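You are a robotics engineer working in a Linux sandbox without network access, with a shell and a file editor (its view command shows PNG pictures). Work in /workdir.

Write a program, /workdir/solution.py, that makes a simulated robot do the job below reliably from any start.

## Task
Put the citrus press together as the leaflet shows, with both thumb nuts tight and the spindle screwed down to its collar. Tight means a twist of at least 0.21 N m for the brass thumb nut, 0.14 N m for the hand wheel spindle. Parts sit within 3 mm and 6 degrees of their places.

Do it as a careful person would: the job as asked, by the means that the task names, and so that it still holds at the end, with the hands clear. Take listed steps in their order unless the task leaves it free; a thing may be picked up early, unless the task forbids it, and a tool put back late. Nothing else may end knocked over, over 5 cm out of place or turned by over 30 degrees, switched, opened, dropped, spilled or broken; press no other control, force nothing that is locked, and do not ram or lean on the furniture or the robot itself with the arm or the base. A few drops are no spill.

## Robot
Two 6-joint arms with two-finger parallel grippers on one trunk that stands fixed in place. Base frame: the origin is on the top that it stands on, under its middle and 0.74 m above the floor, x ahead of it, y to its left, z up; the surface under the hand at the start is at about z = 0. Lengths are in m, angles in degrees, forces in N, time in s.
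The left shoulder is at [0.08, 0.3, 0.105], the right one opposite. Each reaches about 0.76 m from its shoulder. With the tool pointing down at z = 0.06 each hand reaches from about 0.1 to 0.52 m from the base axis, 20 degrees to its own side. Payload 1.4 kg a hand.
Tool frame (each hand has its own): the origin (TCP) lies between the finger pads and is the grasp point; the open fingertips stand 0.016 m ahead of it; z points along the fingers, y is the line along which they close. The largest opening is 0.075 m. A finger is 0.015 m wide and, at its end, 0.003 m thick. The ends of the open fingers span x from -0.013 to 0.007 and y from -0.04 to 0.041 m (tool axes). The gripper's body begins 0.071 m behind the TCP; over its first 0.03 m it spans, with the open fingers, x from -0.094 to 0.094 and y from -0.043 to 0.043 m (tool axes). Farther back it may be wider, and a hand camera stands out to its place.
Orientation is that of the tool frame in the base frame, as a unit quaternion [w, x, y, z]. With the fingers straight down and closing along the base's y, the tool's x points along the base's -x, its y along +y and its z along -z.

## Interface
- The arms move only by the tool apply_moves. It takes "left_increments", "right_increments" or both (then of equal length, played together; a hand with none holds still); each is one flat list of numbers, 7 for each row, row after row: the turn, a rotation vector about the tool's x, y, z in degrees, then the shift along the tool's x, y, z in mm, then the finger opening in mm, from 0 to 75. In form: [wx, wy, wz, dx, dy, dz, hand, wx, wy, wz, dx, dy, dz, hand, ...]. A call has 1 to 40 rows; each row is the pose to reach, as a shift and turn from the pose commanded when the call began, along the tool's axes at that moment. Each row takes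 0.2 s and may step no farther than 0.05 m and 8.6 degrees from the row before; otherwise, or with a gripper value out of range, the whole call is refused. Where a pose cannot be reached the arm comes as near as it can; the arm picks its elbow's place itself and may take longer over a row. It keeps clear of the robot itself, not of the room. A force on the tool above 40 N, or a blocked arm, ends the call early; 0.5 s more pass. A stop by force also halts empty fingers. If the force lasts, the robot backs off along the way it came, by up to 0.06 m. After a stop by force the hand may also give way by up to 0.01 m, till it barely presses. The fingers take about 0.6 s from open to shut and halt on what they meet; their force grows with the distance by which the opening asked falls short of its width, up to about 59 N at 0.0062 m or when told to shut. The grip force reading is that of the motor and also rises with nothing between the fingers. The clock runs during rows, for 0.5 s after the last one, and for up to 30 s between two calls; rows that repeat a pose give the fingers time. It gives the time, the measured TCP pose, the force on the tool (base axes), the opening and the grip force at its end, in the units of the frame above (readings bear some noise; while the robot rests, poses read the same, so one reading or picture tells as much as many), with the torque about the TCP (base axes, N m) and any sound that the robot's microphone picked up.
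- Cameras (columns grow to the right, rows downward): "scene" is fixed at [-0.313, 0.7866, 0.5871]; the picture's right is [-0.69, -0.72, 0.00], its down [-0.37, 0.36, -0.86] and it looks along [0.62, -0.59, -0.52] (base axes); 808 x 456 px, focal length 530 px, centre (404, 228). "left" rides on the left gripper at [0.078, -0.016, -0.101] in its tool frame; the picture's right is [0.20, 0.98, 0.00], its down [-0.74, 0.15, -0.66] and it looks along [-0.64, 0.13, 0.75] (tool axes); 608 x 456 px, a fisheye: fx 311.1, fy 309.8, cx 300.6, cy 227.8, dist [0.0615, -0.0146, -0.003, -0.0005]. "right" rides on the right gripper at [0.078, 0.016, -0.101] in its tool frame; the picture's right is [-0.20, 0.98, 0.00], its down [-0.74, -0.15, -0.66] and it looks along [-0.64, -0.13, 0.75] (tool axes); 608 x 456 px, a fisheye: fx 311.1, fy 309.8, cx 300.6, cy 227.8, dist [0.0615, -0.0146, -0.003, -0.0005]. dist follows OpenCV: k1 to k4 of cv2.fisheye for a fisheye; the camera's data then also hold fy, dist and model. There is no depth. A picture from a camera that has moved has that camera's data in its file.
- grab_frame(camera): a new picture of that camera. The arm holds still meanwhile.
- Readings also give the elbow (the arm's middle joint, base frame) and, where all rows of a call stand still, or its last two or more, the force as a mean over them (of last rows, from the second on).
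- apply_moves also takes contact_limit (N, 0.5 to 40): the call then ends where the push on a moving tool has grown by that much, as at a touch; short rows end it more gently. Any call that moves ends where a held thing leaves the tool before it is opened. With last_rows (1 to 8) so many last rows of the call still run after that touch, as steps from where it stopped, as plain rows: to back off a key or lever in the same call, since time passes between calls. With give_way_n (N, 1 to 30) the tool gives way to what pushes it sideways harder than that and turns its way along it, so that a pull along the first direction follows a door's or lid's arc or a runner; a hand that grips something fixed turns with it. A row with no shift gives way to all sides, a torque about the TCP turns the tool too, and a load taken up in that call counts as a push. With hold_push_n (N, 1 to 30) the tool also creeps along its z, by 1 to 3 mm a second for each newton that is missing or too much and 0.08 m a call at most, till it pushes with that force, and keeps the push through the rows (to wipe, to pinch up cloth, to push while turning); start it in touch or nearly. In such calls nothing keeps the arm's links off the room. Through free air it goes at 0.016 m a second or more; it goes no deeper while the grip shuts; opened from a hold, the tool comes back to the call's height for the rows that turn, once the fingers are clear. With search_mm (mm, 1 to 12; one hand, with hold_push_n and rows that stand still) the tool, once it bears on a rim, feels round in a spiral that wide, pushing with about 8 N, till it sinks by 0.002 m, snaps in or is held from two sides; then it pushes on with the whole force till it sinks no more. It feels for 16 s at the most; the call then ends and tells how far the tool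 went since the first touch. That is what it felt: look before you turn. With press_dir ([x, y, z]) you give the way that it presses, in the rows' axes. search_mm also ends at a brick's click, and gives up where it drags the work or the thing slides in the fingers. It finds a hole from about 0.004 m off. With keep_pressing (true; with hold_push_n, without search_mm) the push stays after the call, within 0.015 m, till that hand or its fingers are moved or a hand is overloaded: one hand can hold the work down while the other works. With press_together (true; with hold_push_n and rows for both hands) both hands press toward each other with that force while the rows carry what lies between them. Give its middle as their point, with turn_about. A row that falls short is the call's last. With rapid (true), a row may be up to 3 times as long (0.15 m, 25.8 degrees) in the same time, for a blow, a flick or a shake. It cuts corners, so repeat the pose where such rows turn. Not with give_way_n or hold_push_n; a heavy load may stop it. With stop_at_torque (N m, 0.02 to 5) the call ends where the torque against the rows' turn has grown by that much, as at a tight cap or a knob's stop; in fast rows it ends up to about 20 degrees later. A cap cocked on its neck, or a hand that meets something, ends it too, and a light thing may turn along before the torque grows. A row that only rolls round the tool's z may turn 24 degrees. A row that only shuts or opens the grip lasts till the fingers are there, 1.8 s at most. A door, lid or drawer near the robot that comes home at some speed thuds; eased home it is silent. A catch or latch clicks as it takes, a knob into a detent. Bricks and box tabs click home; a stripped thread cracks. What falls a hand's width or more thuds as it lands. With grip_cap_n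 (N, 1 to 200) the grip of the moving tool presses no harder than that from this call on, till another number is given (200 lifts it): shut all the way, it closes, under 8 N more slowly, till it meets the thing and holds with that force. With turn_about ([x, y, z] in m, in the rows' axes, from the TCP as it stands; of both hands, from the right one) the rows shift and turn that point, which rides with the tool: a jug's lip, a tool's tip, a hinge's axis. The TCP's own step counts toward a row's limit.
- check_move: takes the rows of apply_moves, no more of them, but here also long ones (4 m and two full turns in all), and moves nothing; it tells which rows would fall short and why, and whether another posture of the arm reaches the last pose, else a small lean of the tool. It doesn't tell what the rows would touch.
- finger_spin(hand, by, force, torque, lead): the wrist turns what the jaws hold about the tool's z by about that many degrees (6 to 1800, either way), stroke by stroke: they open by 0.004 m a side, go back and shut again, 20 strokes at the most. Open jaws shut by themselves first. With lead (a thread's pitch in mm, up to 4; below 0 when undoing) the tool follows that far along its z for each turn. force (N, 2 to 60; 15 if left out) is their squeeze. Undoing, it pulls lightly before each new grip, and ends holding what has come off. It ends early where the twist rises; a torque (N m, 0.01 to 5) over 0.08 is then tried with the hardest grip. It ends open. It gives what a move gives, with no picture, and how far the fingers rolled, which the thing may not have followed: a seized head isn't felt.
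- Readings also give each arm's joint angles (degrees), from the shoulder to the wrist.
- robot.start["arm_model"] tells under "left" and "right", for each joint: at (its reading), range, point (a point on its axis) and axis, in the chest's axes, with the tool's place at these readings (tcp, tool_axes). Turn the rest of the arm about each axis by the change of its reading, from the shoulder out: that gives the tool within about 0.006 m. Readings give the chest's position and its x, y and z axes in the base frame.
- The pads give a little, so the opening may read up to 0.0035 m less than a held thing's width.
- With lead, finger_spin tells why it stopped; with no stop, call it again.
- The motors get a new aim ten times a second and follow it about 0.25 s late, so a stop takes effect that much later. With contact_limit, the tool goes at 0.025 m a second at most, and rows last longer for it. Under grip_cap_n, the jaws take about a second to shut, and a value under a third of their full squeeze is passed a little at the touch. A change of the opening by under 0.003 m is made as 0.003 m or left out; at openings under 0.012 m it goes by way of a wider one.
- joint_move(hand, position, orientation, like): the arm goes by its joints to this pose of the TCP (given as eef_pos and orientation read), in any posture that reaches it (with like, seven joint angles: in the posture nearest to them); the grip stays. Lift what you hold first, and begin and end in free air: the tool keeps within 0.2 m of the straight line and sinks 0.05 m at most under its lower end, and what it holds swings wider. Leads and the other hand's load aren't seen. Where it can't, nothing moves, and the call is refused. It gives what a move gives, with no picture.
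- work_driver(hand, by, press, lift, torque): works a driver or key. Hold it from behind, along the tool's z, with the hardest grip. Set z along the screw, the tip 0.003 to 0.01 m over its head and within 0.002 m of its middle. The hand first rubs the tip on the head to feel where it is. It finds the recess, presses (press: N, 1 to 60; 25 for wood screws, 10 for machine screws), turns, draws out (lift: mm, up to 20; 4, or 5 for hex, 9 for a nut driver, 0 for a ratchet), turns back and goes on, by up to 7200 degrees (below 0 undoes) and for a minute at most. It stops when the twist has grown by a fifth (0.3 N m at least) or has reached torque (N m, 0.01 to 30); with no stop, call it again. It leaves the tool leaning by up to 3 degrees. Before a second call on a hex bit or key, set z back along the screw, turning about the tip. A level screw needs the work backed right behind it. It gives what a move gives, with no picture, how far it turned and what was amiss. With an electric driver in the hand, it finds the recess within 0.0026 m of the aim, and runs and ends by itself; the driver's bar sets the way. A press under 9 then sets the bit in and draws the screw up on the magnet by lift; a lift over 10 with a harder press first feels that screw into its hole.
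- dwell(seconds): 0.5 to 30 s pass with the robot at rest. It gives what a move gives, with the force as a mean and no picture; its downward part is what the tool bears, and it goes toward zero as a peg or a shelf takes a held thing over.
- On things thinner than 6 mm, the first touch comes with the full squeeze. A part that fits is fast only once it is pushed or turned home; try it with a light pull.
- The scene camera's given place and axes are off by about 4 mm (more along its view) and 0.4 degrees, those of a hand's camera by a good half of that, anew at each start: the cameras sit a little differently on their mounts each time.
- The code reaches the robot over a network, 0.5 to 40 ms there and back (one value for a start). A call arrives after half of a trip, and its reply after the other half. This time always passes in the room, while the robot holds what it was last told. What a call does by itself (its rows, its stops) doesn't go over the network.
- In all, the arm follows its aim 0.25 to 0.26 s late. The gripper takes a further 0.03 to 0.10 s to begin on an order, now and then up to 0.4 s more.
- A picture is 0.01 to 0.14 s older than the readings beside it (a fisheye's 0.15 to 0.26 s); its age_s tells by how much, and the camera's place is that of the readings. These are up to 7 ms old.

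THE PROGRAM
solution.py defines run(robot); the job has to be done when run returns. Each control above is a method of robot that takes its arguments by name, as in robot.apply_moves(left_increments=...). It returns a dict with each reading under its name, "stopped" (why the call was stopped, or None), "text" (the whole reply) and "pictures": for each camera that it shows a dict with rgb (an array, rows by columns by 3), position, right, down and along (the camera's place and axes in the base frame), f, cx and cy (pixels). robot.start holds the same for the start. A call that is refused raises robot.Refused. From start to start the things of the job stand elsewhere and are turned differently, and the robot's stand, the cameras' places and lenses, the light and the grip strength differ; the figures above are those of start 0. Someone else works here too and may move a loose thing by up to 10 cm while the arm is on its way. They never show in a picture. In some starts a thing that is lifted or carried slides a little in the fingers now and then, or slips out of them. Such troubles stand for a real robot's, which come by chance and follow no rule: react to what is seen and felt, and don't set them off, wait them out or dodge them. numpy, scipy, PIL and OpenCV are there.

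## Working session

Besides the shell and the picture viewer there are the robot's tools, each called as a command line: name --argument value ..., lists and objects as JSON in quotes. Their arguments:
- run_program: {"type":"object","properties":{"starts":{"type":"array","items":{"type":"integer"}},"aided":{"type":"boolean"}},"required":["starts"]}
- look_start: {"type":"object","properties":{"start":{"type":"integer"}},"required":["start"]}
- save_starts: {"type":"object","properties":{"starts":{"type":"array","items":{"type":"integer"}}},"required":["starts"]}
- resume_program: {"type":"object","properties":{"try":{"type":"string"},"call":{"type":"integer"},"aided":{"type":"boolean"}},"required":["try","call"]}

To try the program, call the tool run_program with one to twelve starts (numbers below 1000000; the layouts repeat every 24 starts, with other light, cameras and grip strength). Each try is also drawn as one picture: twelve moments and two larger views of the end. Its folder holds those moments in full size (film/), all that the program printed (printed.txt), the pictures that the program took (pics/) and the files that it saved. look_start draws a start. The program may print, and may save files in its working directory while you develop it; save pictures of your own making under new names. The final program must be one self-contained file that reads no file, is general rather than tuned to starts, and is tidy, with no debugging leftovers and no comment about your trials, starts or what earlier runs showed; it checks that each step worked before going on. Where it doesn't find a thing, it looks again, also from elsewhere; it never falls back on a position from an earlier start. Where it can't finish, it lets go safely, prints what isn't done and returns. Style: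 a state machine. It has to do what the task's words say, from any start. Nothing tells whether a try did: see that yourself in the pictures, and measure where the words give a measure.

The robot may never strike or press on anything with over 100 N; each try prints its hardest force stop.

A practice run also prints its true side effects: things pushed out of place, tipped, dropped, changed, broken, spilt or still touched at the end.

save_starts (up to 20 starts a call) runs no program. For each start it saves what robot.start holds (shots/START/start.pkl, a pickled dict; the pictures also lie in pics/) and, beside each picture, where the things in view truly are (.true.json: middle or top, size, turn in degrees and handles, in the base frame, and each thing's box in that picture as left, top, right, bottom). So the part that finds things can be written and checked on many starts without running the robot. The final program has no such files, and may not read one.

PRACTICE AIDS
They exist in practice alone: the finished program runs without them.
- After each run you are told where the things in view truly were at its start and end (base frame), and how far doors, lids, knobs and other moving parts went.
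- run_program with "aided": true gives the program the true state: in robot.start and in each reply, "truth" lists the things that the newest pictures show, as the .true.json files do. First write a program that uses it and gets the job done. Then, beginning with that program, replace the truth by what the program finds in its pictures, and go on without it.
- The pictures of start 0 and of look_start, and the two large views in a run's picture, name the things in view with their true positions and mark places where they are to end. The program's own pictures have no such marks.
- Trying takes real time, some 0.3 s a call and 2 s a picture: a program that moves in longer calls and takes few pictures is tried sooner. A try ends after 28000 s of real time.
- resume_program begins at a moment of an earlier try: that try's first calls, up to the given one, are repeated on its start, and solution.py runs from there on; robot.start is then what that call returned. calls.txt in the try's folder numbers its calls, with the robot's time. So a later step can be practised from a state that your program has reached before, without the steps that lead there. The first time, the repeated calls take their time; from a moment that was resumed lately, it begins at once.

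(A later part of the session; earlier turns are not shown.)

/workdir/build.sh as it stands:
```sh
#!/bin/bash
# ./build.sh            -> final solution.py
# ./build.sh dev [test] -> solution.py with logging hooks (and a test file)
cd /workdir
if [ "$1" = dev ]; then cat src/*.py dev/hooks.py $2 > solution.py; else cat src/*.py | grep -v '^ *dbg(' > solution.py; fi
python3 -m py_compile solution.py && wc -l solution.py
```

```bash
cd /workdir && sed -n 1,330p src/90_job.py
```

```text
# ---------------------------------------------------------------------------------------------
# The job
# ---------------------------------------------------------------------------------------------
GRIP_FORCE = 55
RUNNING_GRIP = 8  # N; with this grip the pads slip on a threaded part before it is tight
FELT_TWIST = 0.2  # N m; a smaller twist cannot be told from the joints' friction
ENTRY = 7.0  # a part is lined up this far above where it has to find its way in
SLIDE = (1.5, 9, 1.5, 4, 0.4, 4)  # the twist by which a part may slide between the pads
SETBACKS = 8  # so many things may go wrong in one step


@dataclass(eq=False)
class Errand:
    """One arm taking one part from its place to its seat or, if a spot is given, to that spot."""
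    thing: Thing
    arm: Arm = None
    hold: Hold = None
    start: Place = None
    spot: Place = None
    target: np.ndarray = None  # the tool pose that the hand is going to, or working at
    turned: np.ndarray = field(default_factory=shift)  # the part's turn about its own z there
    span: float = 0.0  # how far the hand can swing it clockwise from there
    grasped: np.ndarray = None  # the part's pose in the tool before it was lifted
    width: float = 0.0  # the opening with which it is held
    clear: float = 0.0  # the height to which it has to be lifted straight to be free
    watched: bool = False  # the other hand's camera looks on
    shove: np.ndarray = None  # if given, the part is not taken, but pushed aside by this shift
    attempts: int = 0


class Job:
    """Each state is a method that returns the next state, or None at the end."""

    def __init__(self, robot):
        self.scene = Scene(robot.start)
        self.planner = Planner(self.scene)
        self.rig = Rig(robot, self.scene, self.planner)
        self.lookout = Lookout(self.scene, self.planner, self.rig)
        self.steps, self.errand, self.failed, self.setbacks = list(STEPS), None, None, 0

    def run(self, state):
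        while state and self.setbacks < 2 * SETBACKS:
            try:
                state = state()
            except Setback as setback:
                print(f'{state.__name__}: {setback}')
                self.failed, self.setbacks, state = state.__name__, self.setbacks + 1, self.recover
        print('Not done: ' + ', '.join(step.kind.name for step in self.steps) if self.steps else 'The press is put together.')

    # --- getting to know the table ---

    def get_up(self):
        for arm in self.scene.arms:
            self.rig.rise(arm)
        return self.find_base

    def find_base(self):
        """Find the base, the leaflet and the wall, keeping within the room that is known to be free."""
        scene, lookout = self.scene, self.lookout
        leaflet, = scene.all(LEAFLET)
        for _ in range(6):
            known = len(lookout.views)
            lookout.near = None if leaflet.pose is None else carry(leaflet.pose, [(40, -150, 0)])[0]
            lookout.sweep(scene.arms[::-1] if known else scene.arms, 4 if leaflet.pose is None else 2)
            if scene.base.pose is not None:
                scene.calibrate(lookout.views[known:])
            elif not scene.detect_base(lookout.views):
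                continue
            if scene.detect_wall(lookout.views):
                self.planner.floor, lookout.near = SLEEVE_TOPS, None
                lookout.study_base(scene.arms[::-1], 3)
                return self.find_parts
        raise Setback('the base or the leaflet is not to be seen')

    def find_parts(self):
        scene, lookout = self.scene, self.lookout
        for _ in range(4):
            lookout.sweep(scene.arms, 3)
            overhead = Overhead(scene, lookout.views)
            scene.walls = scene.wall_behind(*scene.all(LEAFLET), overhead)
            lookout.recognise(overhead)
            if not lookout.missing():
                break
        return self.choose

    def search(self):
        """Look for the part that is needed next, from new places each time: on the table, and on its seat."""
        scene, lookout, kind = self.scene, self.lookout, self.steps[0].kind
        self.planner.floor = SLEEVE_TOPS
        arms = sorted(scene.arms, key=lambda arm: length(arm.tool()[:3, 3] - lookout.near))
        for attempt in range(6):
            lookout.sweep([arms[attempt % 2]], 3)
            lookout.recognise(Overhead(scene, lookout.views))
            missing = [thing for thing in lookout.missing() if thing.kind is kind]
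            if attempt and missing and missing[0].dropped and self.inspect(missing[0], self.seat().world):
                self.errand = Errand(missing[0])
                return self.check
            for thing in missing:
                thing.dropped |= attempt > 1
            if not lookout.missing() or attempt and self.candidates():
                return self.choose
        raise Setback(f'the {kind.name} is not to be found')

    def candidates(self):
        """The parts that could be used for the next step."""
        return [thing for thing in self.scene.known() if thing.kind is self.steps[0].kind and not thing.fitted]

    def lose(self, things):
        """Forget where these things are, and look for them again."""
        print(f'Looking again for the {things[0].name}.')
        self.lookout.begin(things[0].world()[:3, 3])
        self.errand, self.setbacks = None, self.setbacks + 1
        for thing in things:
            thing.pose = thing.holder = None
        return self.search

    def observe(self, arm, thing, *spreads, frame=None, least=None):
        """Take a picture to find a thing that may have shifted, and measure the rest. Returns as `refit`."""
        scene, view = self.scene, self.rig.look(arm)
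        found = scene.refit(view, thing, spreads, frame, least)
        base = scene.measure(view, [other for other in scene.known() if other is not thing]).get(scene.base)
        if base and base.count > 80 and base.agreement < BASE.agreement:
            scene.refit(view, scene.base, [(0, 0, 4, 12, 12, 0), (0, 0, 12, 60, 60, 0)], least=0.42)
        return found

    # --- taking a part ---

    def seat(self):
        step, base = self.steps[0], self.scene.base
        return Place(base.world() @ step.seat, step.narrows[0] + ENTRY - step.seat[Z, 3], base, step.thread is not None)

    def goal(self):
        return self.errand.spot or self.seat()

    def place_of(self, thing):
        """Where a thing is; one that is in the press comes out the way it went in."""
        world, seat = thing.world(), self.seat()
        return Place(world, max(seat.rise - (world - seat.world)[Z, 3], 10) if thing.holder else LIFT, thing.holder)

    def choose(self):
        """Plan the next errand."""
        self.errand, self.planner.floor = None, CRUISE
        if not self.steps or self.setbacks >= SETBACKS:
            return self.finish
        planner, seat, things = self.planner, self.seat(), self.candidates()
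        things = [thing for thing in things if thing.holder] or things
        if not things:
            self.lookout.begin(seat.world[:3, 3])
            return self.search
        if seat.threaded and things[0].holder:
            self.errand = Errand(things[0])
            return self.take_up
        takings = {thing: planner.takings(thing, self.place_of(thing)) for thing in things}
        plans = [(*plan, None, thing) for thing in things if (plan := planner.transfer(thing, takings[thing], seat))]
        if max((plan[0] for plan in plans), default=0) < 22:
            plans += [(plan[0] - 4, *plan[1:], thing) for thing in things if (plan := planner.stopover(thing, takings[thing], seat))]
        if plans:
            _, arm, hold, spot, thing = max(plans, key=lambda plan: plan[0])
            self.errand = Errand(thing, arm, hold, self.place_of(thing), spot)
            return self.reach
        planner.shunned = []
        if things[0].holder:
            raise Setback(f'no hand can take the {things[0].name} out again')
        if self.setbacks % 2 and (shove := planner.shove(things[0])):
            self.errand = Errand(things[0], *shove[:2], self.place_of(things[0]), shove=shove[2])
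            return self.reach
        return self.lose(things[:1] + [other for other in self.scene.known() if other.kind.holds and not other.holder
                                       and 0 < length((other.pose - things[0].pose)[:2, 3]) < 150])

    def approach(self, hold, tools, ease, rise):
        """Take the hand to above the easiest of the tool poses to which there is a way. Returns its index."""
        errand, rig = self.errand, self.rig
        arm, thing = errand.arm, errand.thing
        rig.park(self.scene.other(arm))
        for index, lane in self.planner.accesses(arm, thing, hold, tools, ease, rise):
            errand.target, errand.turned = tools[index], thing.kind.turns()[index]
            way = lane + [shift(z=rise) @ tools[index]]
            if rig.travel(arm, arm.solve(way[0]), None if arm.load else gape(hold.width)):
                rig.glide(arm, way[1:])
                return index
        raise Setback(f'the {arm.name} hand finds no way there for the {thing.name}')

    def still_there(self):
        """Measure the part that is to be taken, as it may have been moved. Returns False if it is gone."""
        thing, world = self.errand.thing, self.errand.thing.world()
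        leaning = world[Z, Z] < 0.99
        frame = shift(*carry(world, [thing.kind.patch])[0]) @ turn(Z, heading(world[:3, Z]))
        spread = (0, 4 * leaning, 6 * (leaning or thing.kind.period > 0), 8, 8, 0)
        return self.observe(self.errand.arm, thing, spread, frame=frame) is not False

    def reach(self):
        """Put the open fingers round the part, and see that it is still there."""
        errand, rig, planner = self.errand, self.rig, self.planner
        arm, thing, hold, rise = errand.arm, errand.thing, errand.hold, errand.start.rise
        (tools,), (ease,) = planner.options(arm, thing, thing.world(), rise, [hold])
        self.approach(hold, tools, ease if errand.shove is None else np.ones(1), rise)
        for _ in range(3):
            if not self.still_there():
                return self.lose([thing])
            tool = thing.world() @ errand.turned @ hold.tool
            if planner.clearance(arm, arm.solve(tool), gape(hold.width), ignore=[thing])[0] < -1.5:
                raise Setback(f'there is no room for the hand at the {thing.name}')
            rig.settle(arm, shift(z=rise) @ tool, [(0, 0, 0)], 2.5)
            opening = planner.widest(arm, tool, rise, thing, hold.width)
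            rig.glide(arm, [tool], 8, grip=opening if abs(opening - arm.grip) > 3 else None)
            if self.still_there():
                target = thing.world() @ errand.turned @ hold.tool
                if length((target - tool)[:3, 3]) < 3.5 and rig.settle(arm, target, [(0, 0, 10)], 1.4, 0.7) < 3.5:
                    return self.grasp if errand.shove is None else self.push_aside
            rig.glide(arm, [shift(z=rise) @ tool], 10)
        raise Setback(f'the fingers do not get round the {thing.name}')

    def push_aside(self):
        """Push a part that no hand can take away from its neighbours, and look where it has got to."""
        errand = self.errand
        end = errand.shove @ errand.arm.tool()
        self.rig.glide(errand.arm, [end], 3)
        self.rig.glide(errand.arm, [shift(z=errand.start.rise) @ end], 8)
        return self.lose([errand.thing])

    def grasp(self):
        errand, rig, scene = self.errand, self.rig, self.scene
        arm, thing, hold = errand.arm, errand.thing, errand.hold
        rig.shut(arm, GRIP_FORCE)
        dbg('  gripped', thing.name, round(arm.opening, 1), 'of', hold.width)
        if not max(hold.width - 5, 1) < arm.opening < hold.width + 3:
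            raise Setback(f'the fingers have not closed on the {thing.name} as they should')
        tool, world = arm.tool(), thing.world()
        aside = carry(inverse(tool) @ world @ errand.turned, [hold.tool[:3, 3]])[0, Y]
        scene.put(thing, tool @ shift(y=-aside) @ inverse(tool) @ world, arm, [1.5, 2, 1.5, 1, 0.4, 1], tool @ shift(z=9))
        scene.loosen(thing, [0, 0, 3 * bool(thing.kind.period), 0, 0, 0])
        arm.load, errand.grasped, errand.width = thing, thing.pose, arm.opening
        errand.start.world, errand.clear = world, world[Z, 3] + errand.start.rise
        rig.glide(arm, [shift(z=rise) @ tool for rise in (errand.start.rise / 3, errand.start.rise)], 8)
        return self.deliver

    def holding(self):
        return self.errand.arm.opening > max(self.errand.width - 6, 1)

    def see_load(self):
        """See that the part is still in the hand, and measure it there, as it may have slid."""
        arm, thing = self.errand.arm, self.errand.thing
        if not self.holding():
            raise Setback(f'the {thing.name} is not in the hand')
        found = self.observe(arm, thing, SLIDE, (3, 25, 3, 8, 0.4, 8), frame=arm.tool() @ shift(z=9), least=0.24)
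        dbg('  in hand', found, twist_of(thing.pose @ inverse(self.errand.grasped)).round(1))
        if found is False and not self.errand.spot:
            raise Setback(f'the {thing.name} does not show where it should in the hand')

    # --- setting it down ---

    def present_hold(self):
        """How the part is held; on the table, one that has sagged in the fingers comes to lie as it was taken."""
        errand = self.errand
        return Hold(inverse(errand.grasped if errand.spot else errand.thing.pose), errand.hold.width, 0)

    def tool_for(self, height):
        """The tool pose that has the part so high above its goal."""
        return shift(z=height) @ self.goal().world @ self.errand.turned @ self.present_hold().tool

    def height(self):
        """How far the part is above its seat."""
        return (self.errand.thing.world() - self.seat().world)[Z, 3]

    def key_points(self):
        """The points of the part, in its own axes, that must be in line."""
        return [(POST, 0, 0), (-POST, 0, 0)] if self.errand.thing.kind.period else [(0, 0, 0)]

    def deliver(self):
        """Take the part to above its goal."""
        self.see_load()
        errand, goal, hold = self.errand, self.goal(), self.present_hold()
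        errand.clear = 0
        (tools,), (ease,) = self.planner.placings(errand.arm, errand.thing, goal, [hold])
        index = self.approach(hold, tools, ease, goal.rise)
        errand.clear = goal.world[Z, 3] + goal.rise
        if goal.threaded:
            errand.span = self.planner.swings(errand.arm, errand.thing, goal.world, goal.rise, [hold])[1][0, index]
        return self.set_down if errand.spot else self.line_up

    def set_down(self):
        if not self.holding():
            raise Setback(f'the {self.errand.thing.name} is not in the hand')
        self.rig.glide(self.errand.arm, [self.tool_for(0)], 6, push=0)
        return self.release

    def watch(self, points):
        """Have the free hand's camera look at some points, across the line of sight of the working one's."""
        errand, planner, seat = self.errand, self.planner, self.seat()
        arm, watcher = errand.arm, self.scene.other(errand.arm)
        above, swung = self.tool_for(seat.rise), seat.world @ turn(Z, -np.linspace(0, errand.span, 4)) @ inverse(seat.world)
        tools = [self.tool_for(0), self.tool_for(seat.rise / 2), shift(z=25) @ above, *(swung[1:] @ above)[:3 * seat.threaded]]
        arm.ahead = [q for q in arm.solve(np.array(tools)) if arm.leeway(q) > 0]
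        sight, q = np.mean(points, 0) - (arm.tool() @ arm.mount)[:3, 3], None
        for distances in ((130, 230), (230, 400)):
            if q is None:
                q = planner.viewpoint(watcher, points, distances, [sight], (5, 55), [errand.thing, self.scene.base])
        arm.ahead = []
        return q is not None and self.rig.travel(watcher, q, OPEN)

    def line_up(self):
        """Bring the part right over its way in, as seen by both hands' cameras."""
        errand, rig, scene = self.errand, self.rig, self.scene
        arm, thing, rise, play = errand.arm, errand.thing, self.seat().rise, self.steps[0].play
        if play < 2.5 and not errand.watched:
            errand.watched = self.watch(np.vstack([carry(thing.world(), self.key_points()) + [0, 0, z] for z in (-12, 0, 12)]))
        tolerance = max(0.7, 0.35 * play)
        for rounds in range(3):
            self.see_load()
            if errand.watched:
                self.observe(scene.other(arm), thing, (0.5, 3, 0.5, 2, 0.3, 2), frame=arm.tool() @ shift(z=9))
            points = carry(thing.pose, self.key_points())
            miss = length((carry(arm.tool(), points) - carry(self.tool_for(rise), points)) * [1, 1, 0.3]).max()
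            dbg('  miss', round(miss, 2), 'sd', np.sqrt(np.diag(scene.doubt(thing, (0, 0, 0), scene.base))).round(2))
            rig.settle(arm, self.tool_for(rise), points, tolerance)
            if miss < tolerance + 0.8 + 0.5 * rounds:
                break
        return self.lower

    def sink(self, height, slack=2.0):
        """Lower the part to a height above its seat, jiggling it under a light push if it catches.

        Once it has been jiggled, it may stay above that height by the slack.
        """
        errand, rig = self.errand, self.rig
        arm, thing = errand.arm, errand.thing
        for radius in (0, 1.2, 2.2, 3.2):
            if radius:
                share = np.linspace(0, 1, 21)[1:]
                around, size = 5 * np.pi * share, radius * np.minimum(1, 3 * np.minimum(share, 1 - share))
```

```bash
cd /workdir && sed -n 331,640p src/90_job.py
```

```text
                centre = shift(*thing.world()[:3, 3])
                swing = turn(Z, 0.6 * size * np.sin(around * 0.6) * bool(thing.kind.period))
                sway = shift(size * np.cos(around), size * np.sin(around)) @ centre @ swing @ inverse(centre)
                rig.glide(arm, sway @ self.tool_for(self.height()), 3, push=2 + radius / 2)
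            if not radius or self.height() > height + 2:
                rig.glide(arm, [self.tool_for(height)], 3 if self.height() - height < 30 else 8, push=min(radius, 1))
            dbg('  sink', height, 'radius', radius, '->', round(self.height(), 2), (thing.world() - self.goal().world)[:2, 3])
            if not self.holding():
                raise Setback(f'the {thing.name} is not in the hand')
            if self.height() < height + (max(slack, 2) if radius else 2):
                return
        raise Setback(f'the {thing.name} does not go down')

    def lower(self):
        """Lower the part through each of its narrows, and then onto its seat or its thread."""
        errand, step = self.errand, self.steps[0]
        entered = np.array(step.narrows) - step.seat[Z, 3] - 5
        for height in entered[entered > 4]:
            self.sink(height)
        if step.thread:
            return self.start_thread
        if not step.loose:
            self.sink(0, min(entered[-1], 10))
            return self.release
        self.sink(4)
        self.see_load()
        self.rig.settle(errand.arm, self.tool_for(2), carry(errand.thing.pose, [(0, 0, 0)]), 0.6)
        dbg('  hover', (errand.thing.world() - self.goal().world)[:3, 3])
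        if self.height() > 3.5:
            self.sink(0, 4)
        return self.release

    def release(self):
        errand, rig, scene = self.errand, self.rig, self.scene
        arm, thing, goal = errand.arm, errand.thing, self.goal()
        free = (1, 1, 0) if self.steps[0].loose else (0, 0, goal.threaded)
        world = shift(*(thing.world() - goal.world)[:3, 3] * free) @ goal.world @ errand.turned
        rig.open(arm, gape(errand.hold.width))
        arm.load = None
        if goal.holder:
            scene.put(thing, world, goal.holder, [0.7, 0.7, 0.2 * bool(thing.kind.period), 0.7, 0.7, 0.7])
            scene.loosen(scene.base, [0, 0, 0.05, 0.15, 0.15, 0])
        else:
            scene.put(thing, world, None, [0.02, 0.02, 2, 2, 2, 0.5])
        self.withdraw(arm, thing)
        return self.choose if errand.spot else self.check

    def withdraw(self, arm, thing):
        """Take the open hand straight up off a part, and on to where it has room."""
        if arm.opening < gape(self.errand.hold.width) - 4:
            raise Setback(f'the {arm.name} hand has not let go of the {thing.name}')
        tool, planner = arm.tool(), self.planner
        top = load_balls(thing, thing.world())[:, Z].max()
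        lifted = shift(z=np.arange(6, max(top + 28 - tool[Z, 3], 19), 6)) @ tool
        for _ in range(2):
            gaps = planner.clearance(arm, arm.solve(lifted), arm.opening, ignore=[thing])
            for pose in lifted[np.minimum.accumulate(gaps) > np.clip(gaps[0] - 2, -10, 0)][::-1]:
                lane = planner.lane(arm, pose, arm.opening, alone=False)
                if lane is not None:
                    self.rig.glide(arm, [pose] + lane, 12)
                    return
            self.rig.park(self.scene.other(arm))
        self.rig.glide(arm, [tool @ shift(z=-40)], 10)

    # --- threads ---

    def swing(self, start, end, lift=0.0, pace=8.0, **manner):
        """Swing the hand round the thread, between two angles clockwise of where its strokes begin.

        Returns whether the twist ended the swing.
        """
        errand, pitch = self.errand, self.steps[0].thread.pitch
        arm, shares = errand.arm, easing(int(abs(end - start) / pace + 0.99) or 1)
        heights = self.height() - pitch * shares * max(end - start, 0) / 360
        heights = np.maximum(heights, 0) + lift * np.minimum(1, 5 * np.minimum(shares, 1 - shares))
        poses = shift(z=heights) @ self.seat().world @ errand.turned @ turn(Z, -start - shares * (end - start))
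        cut = self.rig.lead(arm, poses @ (self.present_hold() if arm.load else errand.hold).tool, **manner) or ''
        if cut and 'the torque grew' not in cut and 'left the tool' not in cut:
            raise Setback(f'the {arm.name} arm was stopped ({cut})')
        return 'the torque grew' in cut

    def swung(self):
        """How far clockwise of the strokes' beginning the hand is."""
        errand = self.errand
        return -twist_of(errand.arm.tool() @ inverse(self.seat().world @ errand.turned @ errand.hold.tool))[Z]

    def stroke_start(self):
        errand = self.errand
        return shift(z=max(self.height(), 0)) @ self.seat().world @ errand.turned @ errand.hold.tool

    def swing_back(self):
        """Open the fingers, and take them back round the part to where a stroke begins."""
        errand, opening = self.errand, gape(self.errand.hold.width + SWING_ROOM)
        for _ in range(3):
            if self.swung() > 6 or errand.arm.opening < opening - 4:
                self.swing(self.swung(), 0, lift=2 * (self.swung() > 6), grip=opening)
        if self.rig.settle(errand.arm, self.stroke_start(), [(0, 0, 9)], 2, 1.2) > 4.5:
            raise Setback(f'the fingers do not come to rest round the {errand.thing.name}')

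    def start_thread(self):
        """Push the part onto its thread and give it a first turn."""
        errand = self.errand
        for _ in range(4):
            height = self.height()
            self.rig.glide(errand.arm, [self.tool_for(height - 1)], 3, push=3)
            dbg('  push', round(self.height(), 2))
            if self.height() > height - 1.5:
                break
        self.swing(0, errand.span, pace=5, push=3)
        dbg('  started', errand.span, round(self.height(), 2))
        return self.release

    def take_up(self):
        """Put the hand that can swing farthest round a part that sits on its thread."""
        errand, seat = self.errand, self.seat()
        plan = self.planner.best_swing(errand.thing, seat)
        if not plan:
            self.planner.shunned = []
            raise Setback(f'no hand can turn the {errand.thing.name}')
        errand.arm, errand.hold, tools, spans = plan
        index = self.approach(errand.hold, tools, spans - spans.max() + 20, min(self.height() + 20, seat.rise))
        errand.span = spans[index]
        dbg('  swing', errand.arm.name, 'tilt %.0f' % angle_between(errand.hold.tool[:3, 2], -np.eye(3)[2]), errand.span)
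        self.see_thread()
        self.rig.glide(errand.arm, [self.stroke_start()], 6, grip=gape(errand.hold.width + SWING_ROOM))
        self.swing_back()
        return self.screw

    def see_thread(self):
        """Measure how far down its thread the part is."""
        thing = self.errand.thing
        self.scene.put(thing, shift(z=self.height()) @ self.seat().world, self.scene.base, [0.3, 0.3, 0, 0.3, 0.3, 0.2])
        if self.observe(self.errand.arm, thing, (1, 1, 0, 0, 0, 6)) is False:
            raise Setback(f'the {thing.name} does not show on its thread')

    def screw(self):
        """Run the part down stroke by stroke, and see that it sinks."""
        errand, pitch = self.errand, self.steps[0].thread.pitch
        arm, thing, advance = errand.arm, errand.thing, pitch * errand.span / 360
        pushes, stalls, misses = 0 if errand.attempts else 2, 0, 0
        while stalls < 4:
            height = self.height()
            needed = max(int((height + 0.3) / advance) + 1, 3 if errand.attempts or stalls else 1)
            for stroke in range(min(needed, 5)):
                push = 1.5 * (1 + stalls) * (stroke < pushes)
                self.swing(0, errand.span, push=push, grip=0, grip_cap_n=RUNNING_GRIP + 3 * push)
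                dbg('  stroke %.1f' % self.height(), 'open %.1f' % arm.opening, 'swung %.0f' % self.swung(), 'Tz %.2f' % self.twist())
                if arm.opening > errand.hold.width - 6:
                    thing.pose = shift(z=-np.clip(pitch * self.swung() / 360, 0, max(self.height(), 0))) @ thing.pose
                elif (misses := misses + 1) > 2:
                    raise Setback(f'the fingers do not hold the {thing.name}')
                self.swing_back()
            self.see_thread()
            dbg('  height %.2f' % self.height(), 'of %.2f' % (height - min(needed, 5) * advance), tr(thing.name))
            stalled = height - self.height() < 0.4 * min(needed, 5) * advance
            if self.height() < 2.5 and (needed <= 5 or stalled):
                return self.tighten
            pushes, stalls = (5, stalls + 1) if stalled else (0, 0)
        raise Setback(f'the {thing.name} does not go down its thread')

    def twist(self):
        """The torque (N m) about the thread that the hand reads."""
        arm = self.errand.arm
        return (arm.torque + np.cross((arm.tool() - self.seat().world)[:3, 3] / 1000, arm.force))[Z]

    def tighten(self):
        """Turn the part slowly with a firm grip, till its twist is felt in two strokes running."""
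        errand, thread = self.errand, self.steps[0].thread
        span, manner, firm = min(errand.span, 45), dict(pace=2, push=0, relax=False), []
        self.swing(0, span, **manner)
        friction = self.twist()
        self.swing_back()
        while len(firm) < 2 or firm[-1] != firm[-2] and len(firm) < 6:
            self.rig.shut(errand.arm, thread.grip)
            if errand.arm.opening < errand.hold.width - 6:
                raise Setback(f'the fingers have lost the {errand.thing.name}')
            stopped = self.swing(0, span, stop_at_torque=4 * thread.twist, **manner)
            firm.append(stopped or self.twist() - friction > max(thread.twist, FELT_TWIST))
            dbg('  tighten', stopped, 'swung %.0f' % self.swung(), 'Tz %.2f - %.2f' % (self.twist(), friction), 'grip', self.rig.robot.last[errand.arm.name + '_gripper_force'])
            self.swing_back()
            dbg('   ', tr(errand.thing.name) if self.rig.look(errand.arm) else '')
        errand.attempts += 1
        # A part that has stayed down through several rounds of strokes is as tight as the firm grip makes it.
        if not all(firm[-2:]) and errand.attempts < 4:
            return self.screw
        errand.thing.tight = True
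        self.withdraw(errand.arm, errand.thing)
        return self.check

    # --- checking and putting right ---

    def inspect(self, thing, world):
        """Look from two sides for a part at about that pose in the press. Returns whether it is there."""
        scene, before, sights = self.scene, (thing.pose, thing.holder), []
        scene.put(thing, world, scene.base, np.full(6, 0.2))
        points = carry(world, load_balls(thing, shift())[::3, :3])
        for arm in sorted(scene.arms, key=lambda arm: length((arm.tool() - world)[:3, 3])) * 2:
            q = self.planner.viewpoint(arm, points, (140, 280), sights, (8, 45), [thing])
            if q is not None and self.rig.travel(arm, q, OPEN):
                if self.observe(arm, thing, self.seat_spread(0.2 if sights else 1)):
                    sights.append(world[:3, 3] - (arm.tool() @ arm.mount)[:3, 3])
            if len(sights) == 2:
                break
        if not sights:
            thing.pose, thing.holder = before
        return bool(sights)

    def seat_spread(self, share=1.0):
        """How far off its seat a part may have come to rest."""
        step = self.steps[0]
        return share * np.array([2, 4, 1, 2, 2, 8] if step.kind.period else [2, 2, 0, 4, 4, 12 if step.thread else 6])

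    def sits(self):
        """Whether the part is on its seat or, if it is yet to be tightened, on its thread."""
        thing, step = self.errand.thing, self.steps[0]
        points = carry(inverse(step.seat) @ thing.pose, self.key_points())
        rise, aside = points[:, Z].max(), length(points.mean(0)[:2])
        dbg('  sits rise %.1f aside %.1f' % (rise, aside), 'tilt %.1f' % angle_between(thing.pose[:3, Z], np.eye(3)[Z]), tr(thing.name, 0.03))
        highest = 2.5 if not step.thread else 3 if thing.tight else step.narrows[0] - step.seat[Z, 3]
        return -6 < rise < highest and aside < (2.3 + 0.4 * self.setbacks if step.loose else 5.5)

    def check(self):
        """See that the part sits as it should; if it does not, the step is done again."""
        errand, scene, step = self.errand, self.scene, self.steps[0]
        thing, world = errand.thing, errand.thing.world()
        arms = scene.arms if errand.watched else [errand.arm] if errand.arm else []
        found = False
        for arm in sorted(arms, key=lambda arm: arm is errand.arm):
            found = self.observe(arm, thing, self.seat_spread(0.2 if found else 1)) or found
        if arms and not (found and self.sits()) and not self.inspect(thing, world):
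            thing.dropped, thing.tight = True, False
            return self.lose([thing])
        if not self.sits():
            thing.tight = False
            raise Setback(f'the {thing.name} does not sit as it should')
        if thing.tight or not step.thread:
            thing.fitted, self.planner.shunned, self.setbacks = True, [], 0
            self.steps.pop(0)
        return self.choose

    def recover(self):
        """After a setback: get the hand free, and see what has become of the part."""
        errand, rig = self.errand, self.rig
        if not self.scene.wall_found:
            return self.find_base if self.setbacks < SETBACKS else None
        if not errand or not errand.arm:
            return self.choose
        arm, thing = errand.arm, errand.thing
        errand.watched = False
        rig.park(self.scene.other(arm))
        if arm.load and self.holding():
            return self.retreat
        if self.failed != 'check':
            self.shun()
        dropped, arm.load = arm.load, None
        if dropped:
            self.scene.put(thing, thing.world(), None, np.zeros(6))
        rig.open(arm, max(arm.opening, gape(errand.hold.width)))
        if self.failed != 'check' and length((arm.tool() - thing.world())[:3, 3]) < thing.kind.shape.size + 60:
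            self.withdraw(arm, thing)
        thing.dropped, self.errand = thing.dropped or bool(dropped), None
        return self.lose([thing]) if dropped else self.choose

    def shun(self):
        if self.errand.target is not None:
            self.planner.shunned.append((self.errand.arm, self.errand.target))

    def retreat(self):
        """With the part still in the hand: let it go where it is safe, or else lift it clear for a new attempt."""
        errand = self.errand
        arm, lift = errand.arm, errand.clear - errand.thing.world()[Z, 3]
        errand.attempts += 1
        if errand.attempts > 1 or self.failed == 'grasp':
            self.shun()
        if self.failed == 'grasp':
            errand.spot, errand.turned = errand.start, shift()
            return self.set_down
        if self.failed in ('start_thread', 'release') or self.failed == 'retreat' and lift > ENTRY + 3:
            return self.release
        if self.failed == 'lower':  # it was not where it was thought to be
            self.scene.loosen(errand.thing, SLIDE, arm.tool() @ shift(z=9))
            errand.thing.agreement = 1.0
        if lift > 0 and self.failed != 'retreat':
            self.rig.glide(arm, [shift(z=lift) @ arm.tool()], 8)
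        return self.deliver if errand.attempts < 3 and self.setbacks < SETBACKS and not errand.spot else self.set_aside

    def set_aside(self):
        """Pick a spot on the table for a part that the hand cannot fit as it holds it."""
        errand = self.errand
        hold = Hold(inverse(errand.grasped), errand.hold.width, 0)
        for spot in [*self.planner.spots(errand.thing), errand.start]:
            (tools,), (ease,) = self.planner.placings(errand.arm, errand.thing, spot, [hold])
            if spot is errand.start or any(self.planner.accesses(errand.arm, errand.thing, hold, tools, ease - 20, spot.rise)):
                errand.spot = spot
                return self.deliver

    def finish(self):
        for arm in self.scene.arms:
            self.rig.park(arm)


def run(robot):
    job = Job(robot)
    job.run(job.get_up)
```

```bash
cd /workdir && cat dev/dims2.py dev/cent2.py dev/see.py && ./build.sh dev && timeout 500 python3 dev/fake2.py 3 2>&1 | tail -20
```

```text
"""fit lathe dims by edge residuals over many recorded views"""
exec(open('/workdir/dev/st.py').read())
name=sys.argv[1];K={k.name:k for k in NAMES.values()}[name]
import os
cache=f'/tmp/dv_{name}.pkl'
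if not os.path.exists(cache):
    out=[]
    for run in sorted(glob.glob('/workdir/runs/015_start*')):
        run=run.split('/')[-1];c=[]
        for e in entries(run):
            if e[0]=='start': st=e[1]
            if e[0]=='view':
                sc,v=_loads(zlib.decompress(e[2]))
                for i,th in enumerate(sc.things):
                    if th.kind is K and th.pose is not None:
                        p=carry(inverse(v.camera())@th.world(),[K.shape.middle])[0]
                        if length(p)<210 and p[2]>0 and length(v.lens.pixels(p[None])[0]-v.lens.centre)<190 and not (c and length(c[-1][3]-p)<6): c.append((e,st,i,p))
        out+=[c[i][:3] for i in np.unique(np.linspace(0,len(c)-1,7).astype(int))] if c else []
    pickle.dump(out,open(cache,'wb'))
D=[]
for e,st,i in pickle.load(open(cache,'rb')):
    sc,v=snap(e,st);D.append((sc,v,sc.things[i]))
exec(open(sys.argv[2]).read())   # defines make(p), p0
View.slopes=lru_cache(200)(View.slopes.__wrapped__)
p=np.array(p0,float)
def fit_all(first):
    A=[]
    for sc,v,th in D:
        if first:
            th.agreement=1;sc.refit(v,th,[3,3,3,5,5,4])
        sc.loosen(th,[1,1,1,1.5,1.5,1.5]);s=sc.measure(v,[th]).get(th);A.append(s.agreement if s else 0)
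    return np.array(A)
for it in range(4):
    K.shape=make(p);A=fit_all(it==0);print(it,p.round(1),'agreement mean %.3f'%A.mean(),np.percentile(A,[10,50,90]).round(2),len(A),flush=True)
    # residual of each edge point -> normal equations in p, with each view's pose marginalised
    H=np.eye(len(p))*3.;g=(np.array(p0)-p)*3.
    shapes=[make(p+.5*d) for d in np.eye(len(p))]
    def sd(sh,P):   # exact signed distance to the profile
        best=np.full(len(P),1e9);rz=np.c_[np.hypot(P[:,0],P[:,1]),P[:,2]];pr=sh.solids[0].profile;near=np.zeros((len(P),2))
        return rz,pr
    for (sc,v,th),a in zip(D,A):
        if a<np.percentile(A,30): continue
        P,dirs=sc.visible_edges(v,th,th.world());o=Outline(v,inverse(v.camera())@th.world(),P,dirs);o.find_edges(4)
        like=o.clarity*np.exp(-.5*(o.offsets/1.6)**2);tot=like.sum(1);w=tot/(tot+.15)*np.minimum(o.clarity.max(1),1);off=(like*o.offsets).sum(1)/(tot+1e-9)
        rz,pr=sd(K.shape,P);a0,b0=pr[:-1],pr[1:];t=np.clip(((rz[:,None]-a0)*(b0-a0)).sum(-1)/((b0-a0)**2).sum(-1),0,1);k=length(rz[:,None]-a0-t[...,None]*(b0-a0)).argmin(1);t=t[np.arange(len(P)),k][:,None]
        J=[]
        for sh in shapes:
            dp=(sh.solids[0].profile-pr)/.5;d=dp[k]*(1-t)+dp[k+1]*t;d3=np.c_[unit(P[:,:2])*d[:,:1],d[:,1]];J.append((o.normal_slopes[:,3:]*d3).sum(1))
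        J=np.array(J).T;S=o.normal_slopes;SS=np.linalg.inv(S.T*w@S+np.eye(6)*.3);JS=J.T*w@S
        H+=(J.T*w@J-JS@SS@JS.T)*.1;g+=(J.T@(w*off)-JS@SS@S.T@(w*off))*.1
    p=p+1.3*np.linalg.solve(H,g)
print(p.round(1))
"""cent2.py part runs...: true minus predicted place of a part (against the base) at each picture, in the hand's heading"""
exec(open('/workdir/dev/off.py').read())
kind=globals()[sys.argv[1].upper()];R={}
for run in sys.argv[2:]:
    state=None;out=[];base=None
    for e in entries(run):
        if e[0]=='start': st=e[1]
        if e[0]=='state':
            state=e[2];job=_loads(zlib.decompress(e[3]));on=job.errand and job.errand.thing.kind is kind and not job.errand.spot
        if e[0]=='view':
            for t in e[3] or []:
                if t['name']=='press base': base=np.array(t['centre'])*1000
            if on and state in('deliver','line_up','lower','check'):
                sc,v=snap(e,st);th=sc.all(kind)[0];T=sc.arms[job.errand.arm.side<0].tool();h=turn(Z,heading(T[:3,Z]))[:3,:3]
                for t in e[3]:
                    if NAMES.get(t['name']) is kind:
                        est=carry(th.world(),[kind.shape.middle])[0]-carry(sc.base.world(),[BASE.shape.middle])[0]
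                        d=(np.array(t['centre'])*1000-base-est)@h;R.setdefault(state,[]).append(d)
                        out.append('%s(%.1f %.1f %.1f|%d)'%(state[:3],*d,t['tilt']))
    print(run,*out)
for k,v in R.items(): print(k,np.median(v,0),np.std(v,0))
"""see.py RUN call[:zoom] ... -> /tmp/a.png : pictures with the scene (after measuring) drawn in"""
exec(open('/workdir/dev/off.py').read())
run=sys.argv[1];want={int(a.split(':')[0]):a.split(':')[1:] for a in sys.argv[2:]};ims=[]
for e in entries(run):
    if e[0]=='start': st=e[1]
    if e[0]=='view' and e[1] in want:
        sc,v=snap(e,st);o=sc.measure(v);z=want[e[1]]
        print(e[1],v.arm.name,{t.name:(round(float(s.agreement),2),s.count) for t,s in o.items()})
        if z:
            th=[t for t in sc.known() if t.name.startswith(z[0])];held=[t for t in th if isinstance(t.holder,Arm)]
            u=[v.lens.pixels(carry(inverse(v.camera())@t.world(),[t.kind.shape.middle]))[0] for t in held or th]
            u=min(u,key=lambda u:length(u-v.lens.centre));k=int(z[1]) if len(z)>1 else 4
            im=overlay(sc,v,k,flip=False);x,y=(u*k).astype(int);x=np.clip(x,300,im.shape[1]-300);y=np.clip(y,225,im.shape[0]-225)
            im=cv2.rotate(im[y-225:y+225,x-300:x+300],cv2.ROTATE_180)
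        else: im=overlay(sc,v,1)
        ims.append(cv2.putText(im.copy(),str(e[1]),(5,20),0,.6,(0,255,255),2))
grid(ims,2 if len(ims)>1 else 1)
2563 solution.py
  File "/workdir/dev/fake2.py", line 28, in <module>
    m.run(r)
    ~~~~~^^^
  File "solution.py", line 2561, in run
    try: job.run(state)
         ~~~~~~~^^^^^^^
  File "solution.py", line 1844, in run
    state = state()
  File "solution.py", line 2522, in state
    return method(self)
  File "solution.py", line 1892, in search
    lookout.sweep([arms[attempt % 2]], 3)
    ~~~~~~~~~~~~~^^^^^^^^^^^^^^^^^^^^^^^^
  File "solution.py", line 1765, in sweep
    wanted *= np.exp(-self.planner.sight_lines(self.views[-1], self.points) / 0.6)
                      ~~~~~~~~~~~~~~~~~~~~~~~~^^^^^^^^^^^^^^^^^^^^^^^^^^^^^
  File "solution.py", line 1369, in sight_lines
    camera = view.camera()
             ^^^^^^^^^^^
AttributeError: 'NoneType' object has no attribute 'camera'
```

View /tmp/a.png

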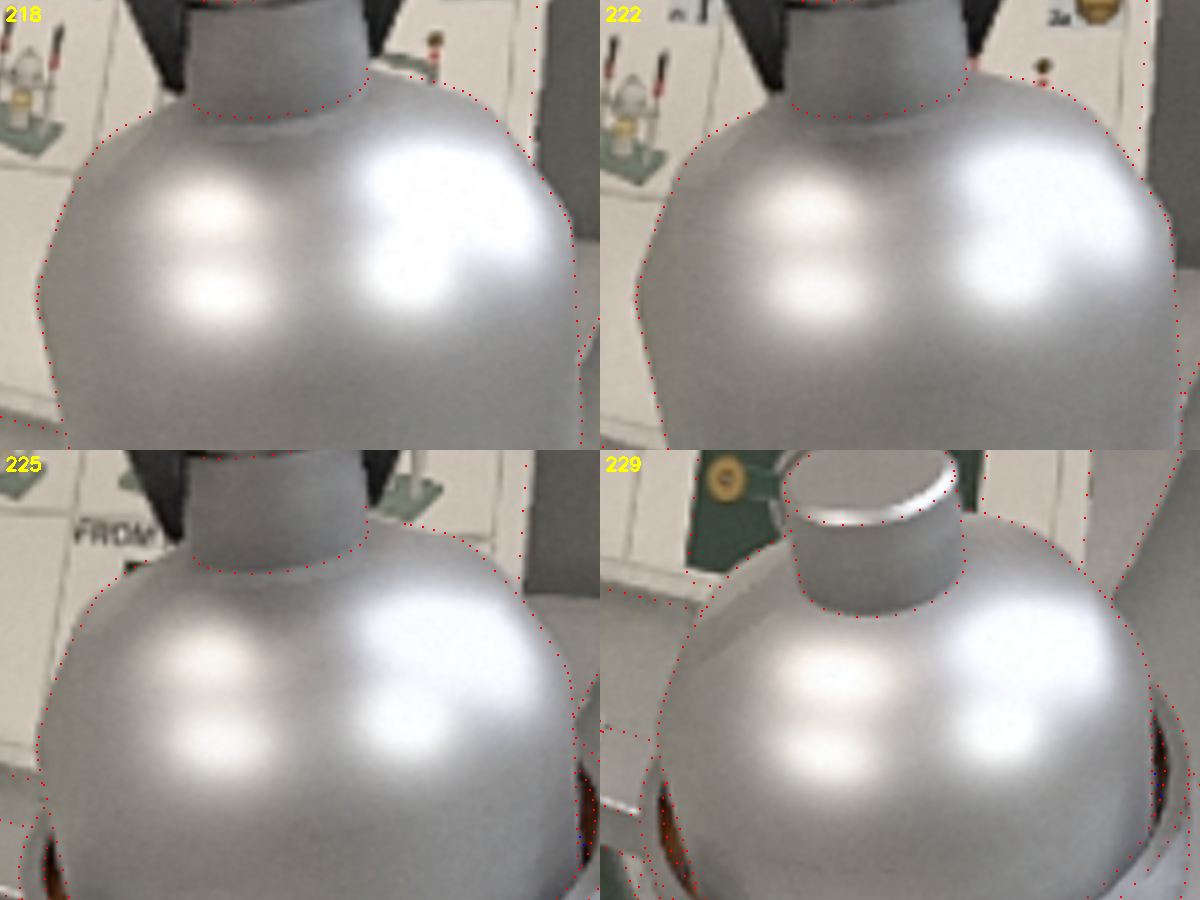

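```bash
cd /workdir && cat dev/fake2.py dev/off.py dev/st.py dev/lays.py dev/feas.py; timeout 500 python3 dev/fake2.py 3 2>&1 | head -30; tail -20 dbg.txt
```

```text
"""blind kinematic smoke test of the states after the survey"""
import sys,types,os,numpy as np
sys.path.insert(0,'/workdir/dev');from fake import fake
m=types.ModuleType('sol');sys.modules['sol']=m;exec(compile(open('/workdir/solution.py').read(),'solution.py','exec'),m.__dict__);G=m.__dict__
off=open('/workdir/dev/off.py').read();exec(off[off.index('NAMES='):off.index('def old_views')]+off[off.index('def seed'):off.index('import zlib')],G)
for s in sys.argv[1:]:
    r=fake(G,int(s));J=[];ap=r.apply_moves
    def apply_moves(**k):
        rep=ap(**k)
        for a in ('left','right'):
            if rep[a+'_opening']==0: rep[a+'_opening']=J[0].errand.hold.width/1000
        if 'stop_at_torque' in k: rep['stopped']='the torque grew'
        else: rep['stopped']=None
        return rep
    r.apply_moves=apply_moves
    m.Scene.measure=lambda *a,**k:{};m.Scene.refit=lambda *a,**k:True
    m.Rig.look=lambda self,arm:None;m.Arm.yielding=lambda s,q:np.zeros(6)
    def get_up(self):
        J.append(self);sc=self.scene
        for arm in sc.arms: self.rig.rise(arm);arm.leads=arm.leads*0
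        m.FRICTION=m.FRICTION*0
        m.seed(sc,r.start['truth']);lf=sc.things[1];sp=sc.all(m.SPINDLE)[0]
        if sp.pose is not None: sp.pose=m.shift(*sp.pose[:2,3])@m.turn(2,90)@m.shift(-37)@m.SPINDLE.rests[0]
        a=np.radians(-45 if lf.pose is None or abs(m.heading(lf.pose[:3,1]))>25 else 0);sc.walls=np.array([[np.cos(a),np.sin(a),0,690 if a==0 else 545]]);sc.wall_found=True
        self.planner.floor=m.CRUISE
        return self.choose
    m.Job.get_up=get_up
    m.run(r)
"""offline helpers: load the src library and replay recorded pictures"""
import pickle,glob,sys,time,numpy as np,cv2
sys.path.insert(0,'/workdir/dev')
for f in sorted(glob.glob('/workdir/src/*.py')): exec(compile(open(f).read(),f,'exec'))
np.set_printoptions(precision=2,linewidth=220,suppress=True)
NAMES={'press base':BASE,'steel juice cup':CUP,'yellow pulp sieve':SIEVE,'funnel cradle':CRADLE,'press funnel':FUNNEL,'orange reamer cone':CONE,'press dome':DOME,'green yoke':YOKE,'long black sleeve':SLEEVE,'hand wheel spindle':SPINDLE,'brass thumb nut':NUT,'beech peg board':BOARD,'leaflet':LEAFLET}
def true_pose(t):
    k=NAMES[t['name']];c=np.array(t['centre'])*1000
    return shift(*c)@turn(Z,t['yaw'])@turn(Y,t['tilt'])@shift(z=-t['size'][2]*500)
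def old_views(run,scene):
    import lib0
    L=pickle.load(open(f'/workdir/runs/{run}/log.pkl','rb'));V=[];arms={a.name:a for a in scene.arms}
    for e in L:
        if e[0]=='move':
            for a in scene.arms: a.take(e[4])
            arms[e[1]].aim=lib0.ik(e[1],e[2],e[3])
        if e[0]=='pic':
            p=dict(e[3]);p['rgb']=cv2.imdecode(p['png'],1)[:,:,::-1].copy();v=View(p,arms[e[1]],scene.other(arms[e[1]]));v.truth=e[5];v.tag=e[2];V.append(v)
    return V
def start_of(s): return pickle.load(open(f'/workdir/shots/{s}/start.pkl','rb'))
def overlay(scene,v,k=2,things=None,flip=True):
    im=cv2.resize((255*(v.rgb[:,:,::-1]/255.)**.75).astype(np.uint8),None,fx=k,fy=k,interpolation=cv2.INTER_CUBIC)
    for t in things or scene.known():
        w=t.world();P,_=scene.visible_edges(v,t,w)
        for u in v.lens.pixels(carry(inverse(v.camera())@w,P)):
            u=((u+.5)*k).astype(int);im[u[1]-(k>2):u[1]+1,u[0]-(k>2):u[0]+1]=(0,0,255) if t.kind.colour not in('orange',) else (255,0,0)
    return cv2.rotate(im,cv2.ROTATE_180) if flip else im
def grid(ims,n,path='/tmp/a.png'):
    h=max(i.shape[0] for i in ims);w=max(i.shape[1] for i in ims)
    ims=[cv2.copyMakeBorder(i,0,h-i.shape[0],0,w-i.shape[1],cv2.BORDER_CONSTANT) for i in ims]
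    while len(ims)%n: ims.append(np.zeros_like(ims[0]))
    cv2.imwrite(path,np.vstack([np.hstack(ims[i:i+n]) for i in range(0,len(ims),n)]))
def seed(scene,T,noise=0):
    used=set()
    for t in T:
        if t['name'] not in NAMES: continue
        th=[x for x in scene.all(NAMES[t['name']]) if x not in used][0];used.add(th)
        th.true=true_pose(t);scene.put(th,shift(*RANDOM.normal(size=2)*noise)@th.true,None,[.02,.02,3*bool(th.kind.period),3+noise,3+noise,.1] if th.kind is not SPINDLE else [2,2,3,3,3,1])
import zlib,io
_hk=open('/workdir/dev/hooks.py').read()
exec(_hk[:_hk.index('class _Robot')].replace("_G = globals()","_G = globals()\nclass _Robot: pass"))
def entries(run):
    with open(f'/workdir/runs/{run}/log.pkl','rb') as f:
        while 1:
            try: yield pickle.load(f)
            except EOFError: return
def snap(e,start):
    sc,v=_loads(zlib.decompress(e[2]));sc.fixtures=Scene(start).fixtures;v.rgb=cv2.imdecode(v.rgb,1);v.truth=e[3];return sc,v
def views_of(run):
    """fresh scene + all views of a run, bound to it"""
    V=[]
    for e in entries(run):
        if e[0]=='start': st=e[1];sc=Scene(st)
        if e[0]=='view':
            _,v=snap(e,st);v.arm=sc.arms[v.arm.side<0];v.lens=v.arm.lens;v.arm_balls=getattr(v,'arm_balls',None) or v.other_arm;V.append(v)
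    T={(t['name'],tuple(t['centre'])):t for t in st.get('truth',[])+[t for v in V for t in v.truth or []]}
    return sc,V,list(T.values()),st
def why(sc,arm,q,opening,ignore=(),load=()):
    c,r=arm.balls(q,opening,load);c=c[0];n0=len(load);out=[((c[:,2]-r)[30+n0:-4].min(),'floor',(c[:,2]-r)[30+n0:-4].argmin()+30+n0)]
    for n,(sh,p) in [('fix',f) for f in sc.fixtures]+[(t.name,(t.kind.shape,t.world())) for t in sc.known() if t not in ignore]:
        g=sh.gap(carry(inverse(p),c));g=np.where(g<45,g-r,99)[:-4 if n=='fix' else None];out.append((g.min(),n,g.argmin()))
    g=(sc.walls[:,3]-c@sc.walls[:,:3].T).min(1)-r;g=np.minimum(g,6+14*g/SILL);out.append((g.min(),'wall',g.argmin()))
    out.append((2*arm.body_gap(q)[0]-15,'body',0))
    return [(round(g),n,int(i)-n0,c[i].round().astype(int).tolist()) for g,n,i in sorted(out)[:2]]
"""helpers: job snapshot at a state"""
exec(open('/workdir/dev/off.py').read())
def job_at(run,call,name=None):
    out=None
    for e in entries(run):
        if e[0]=='start': st=e[1]
        if e[0]=='state' and e[1]<=call and (name is None or e[2]==name): out=e
    job=_loads(zlib.decompress(out[3]));job.scene.fixtures=Scene(st).fixtures
    job.steps=STEPS[len(STEPS)-len(job.steps):]
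    print('at',out[1],out[2]);return job
def dbg(*a): print(*a)
def layout(sc):
    for t in sc.known(): w=t.world();print('  %-10s'%t.name,w[:3,3].round(),'yaw %.0f'%heading(w[:3,X] if w[2,2]>.7 else w[:3,Z]),'in' if t.holder else '')
    print('  wall',sc.walls if sc.wall_found else None,'feet',[a.foot[:3,3].round() for a in sc.arms])
exec(open('/workdir/dev/st.py').read())
LAY=pickle.load(open('/workdir/dev/layouts.pkl','rb'))
def scene_of(s,upto=0):
    T,sp=LAY[s];sc=Scene(start_of(s));seed(sc,T);lf=sc.things[1];turned=abs(heading(lf.pose[:3,1]))>25
    a=np.radians(-45 if turned else 0);n=np.array([np.cos(a),np.sin(a),0]);sc.walls=np.array([[*n,n@lf.pose[:3,3]+106]]);sc.wall_found=True
    t=[t for t in T if 'spindle' in t['name']][0];h=heading(sp[:3,Z]) if s!=14 else 170
    P=turn(Z,h)@(SPINDLE.rests[0] if t['tilt']<76 else shift(z=13.5)@turn(Y,81));P[:2,3]+=np.array(t['centre'][:2])*1000-carry(P,[SPINDLE.shape.middle])[0,:2];sc.all(SPINDLE)[0].pose=P
    pl=Planner(sc);pl.floor=CRUISE
    for a in sc.arms: a.read=a.aim=a.reading_for(HIGH+[35*a.side,0,0,0,0,0])
    for step in STEPS[:upto]:
        th=[t for t in sc.all(step.kind) if not t.fitted][0];sc.put(th,sc.base.pose@step.seat,sc.base,[0]*6);th.fitted=True
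    return sc,pl
def seat_of(sc,step): return Place(sc.base.pose@step.seat,step.narrows[0]-step.seat[2,3]+7,sc.base,step.thread is not None)
def tilt_of(h): return int(round(angle_between(h.tool[:3,2],-np.eye(3)[2])))
exec(open('/workdir/dev/lays.py').read())
for s in map(int,sys.argv[1:]):
    sc,pl=scene_of(s);out=[];t0=time.time()
    for a in sc.arms: a.read=a.aim=a.reading_for(a.aside)
    out.append('aside %s'%[int(pl.clearance(a,a.aside,OPEN,floor=100)[0]) for a in sc.arms])
    for step in STEPS:
        c=[t for t in sc.all(step.kind) if not t.fitted];goal=seat_of(sc,step)
        rs=[(pl.transfer(th,pl.takings(th,Place(th.world())),goal),th) for th in c];r,th=max(rs,key=lambda x:x[0][0] if x[0] else 0)
        if r and r[0]>22: out.append('%s:%s%d/%.0f'%(th.name[:3],r[1].name[0],tilt_of(r[2]),r[0]))
        else:
            sp=pl.stopover(th,pl.takings(th,Place(th.world())),goal);out.append(th.name[:4].upper()+('[%.0f]'%r[0] if r else '')+(':relay/%.0f/z%.0f'%(sp[0],sp[3].world[2,3]) if sp is not None else ':NORELAY'))
        if step.thread:
            b=pl.best_swing(th,goal);out.append('(%s%d %d)'%(b[0].name[0],tilt_of(b[1]),b[3].max()) if b else '(NOSWING)')
        sc.put(th,goal.world,sc.base,[0]*6);th.fitted=True
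    print(s,round(time.time()-t0)," ".join(o for i,o in enumerate(out) if i in(0,9) or i>9 or not o[0].islower()),flush=True)
Looking again for the spindle.
time 866 cpu 11 left ['spindle']
Traceback (most recent call last):
  File "/workdir/dev/fake2.py", line 28, in <module>
    m.run(r)
    ~~~~~^^^
  File "solution.py", line 2561, in run
    try: job.run(state)
         ~~~~~~~^^^^^^^
  File "solution.py", line 1844, in run
    state = state()
  File "solution.py", line 2522, in state
    return method(self)
  File "solution.py", line 1892, in search
    lookout.sweep([arms[attempt % 2]], 3)
    ~~~~~~~~~~~~~^^^^^^^^^^^^^^^^^^^^^^^^
  File "solution.py", line 1765, in sweep
    wanted *= np.exp(-self.planner.sight_lines(self.views[-1], self.points) / 0.6)
                      ~~~~~~~~~~~~~~~~~~~~~~~~^^^^^^^^^^^^^^^^^^^^^^^^^^^^^
  File "solution.py", line 1369, in sight_lines
    camera = view.camera()
             ^^^^^^^^^^^
AttributeError: 'NoneType' object has no attribute 'camera'tail: cannot open 'dbg.txt' for reading: No such file or directory
```

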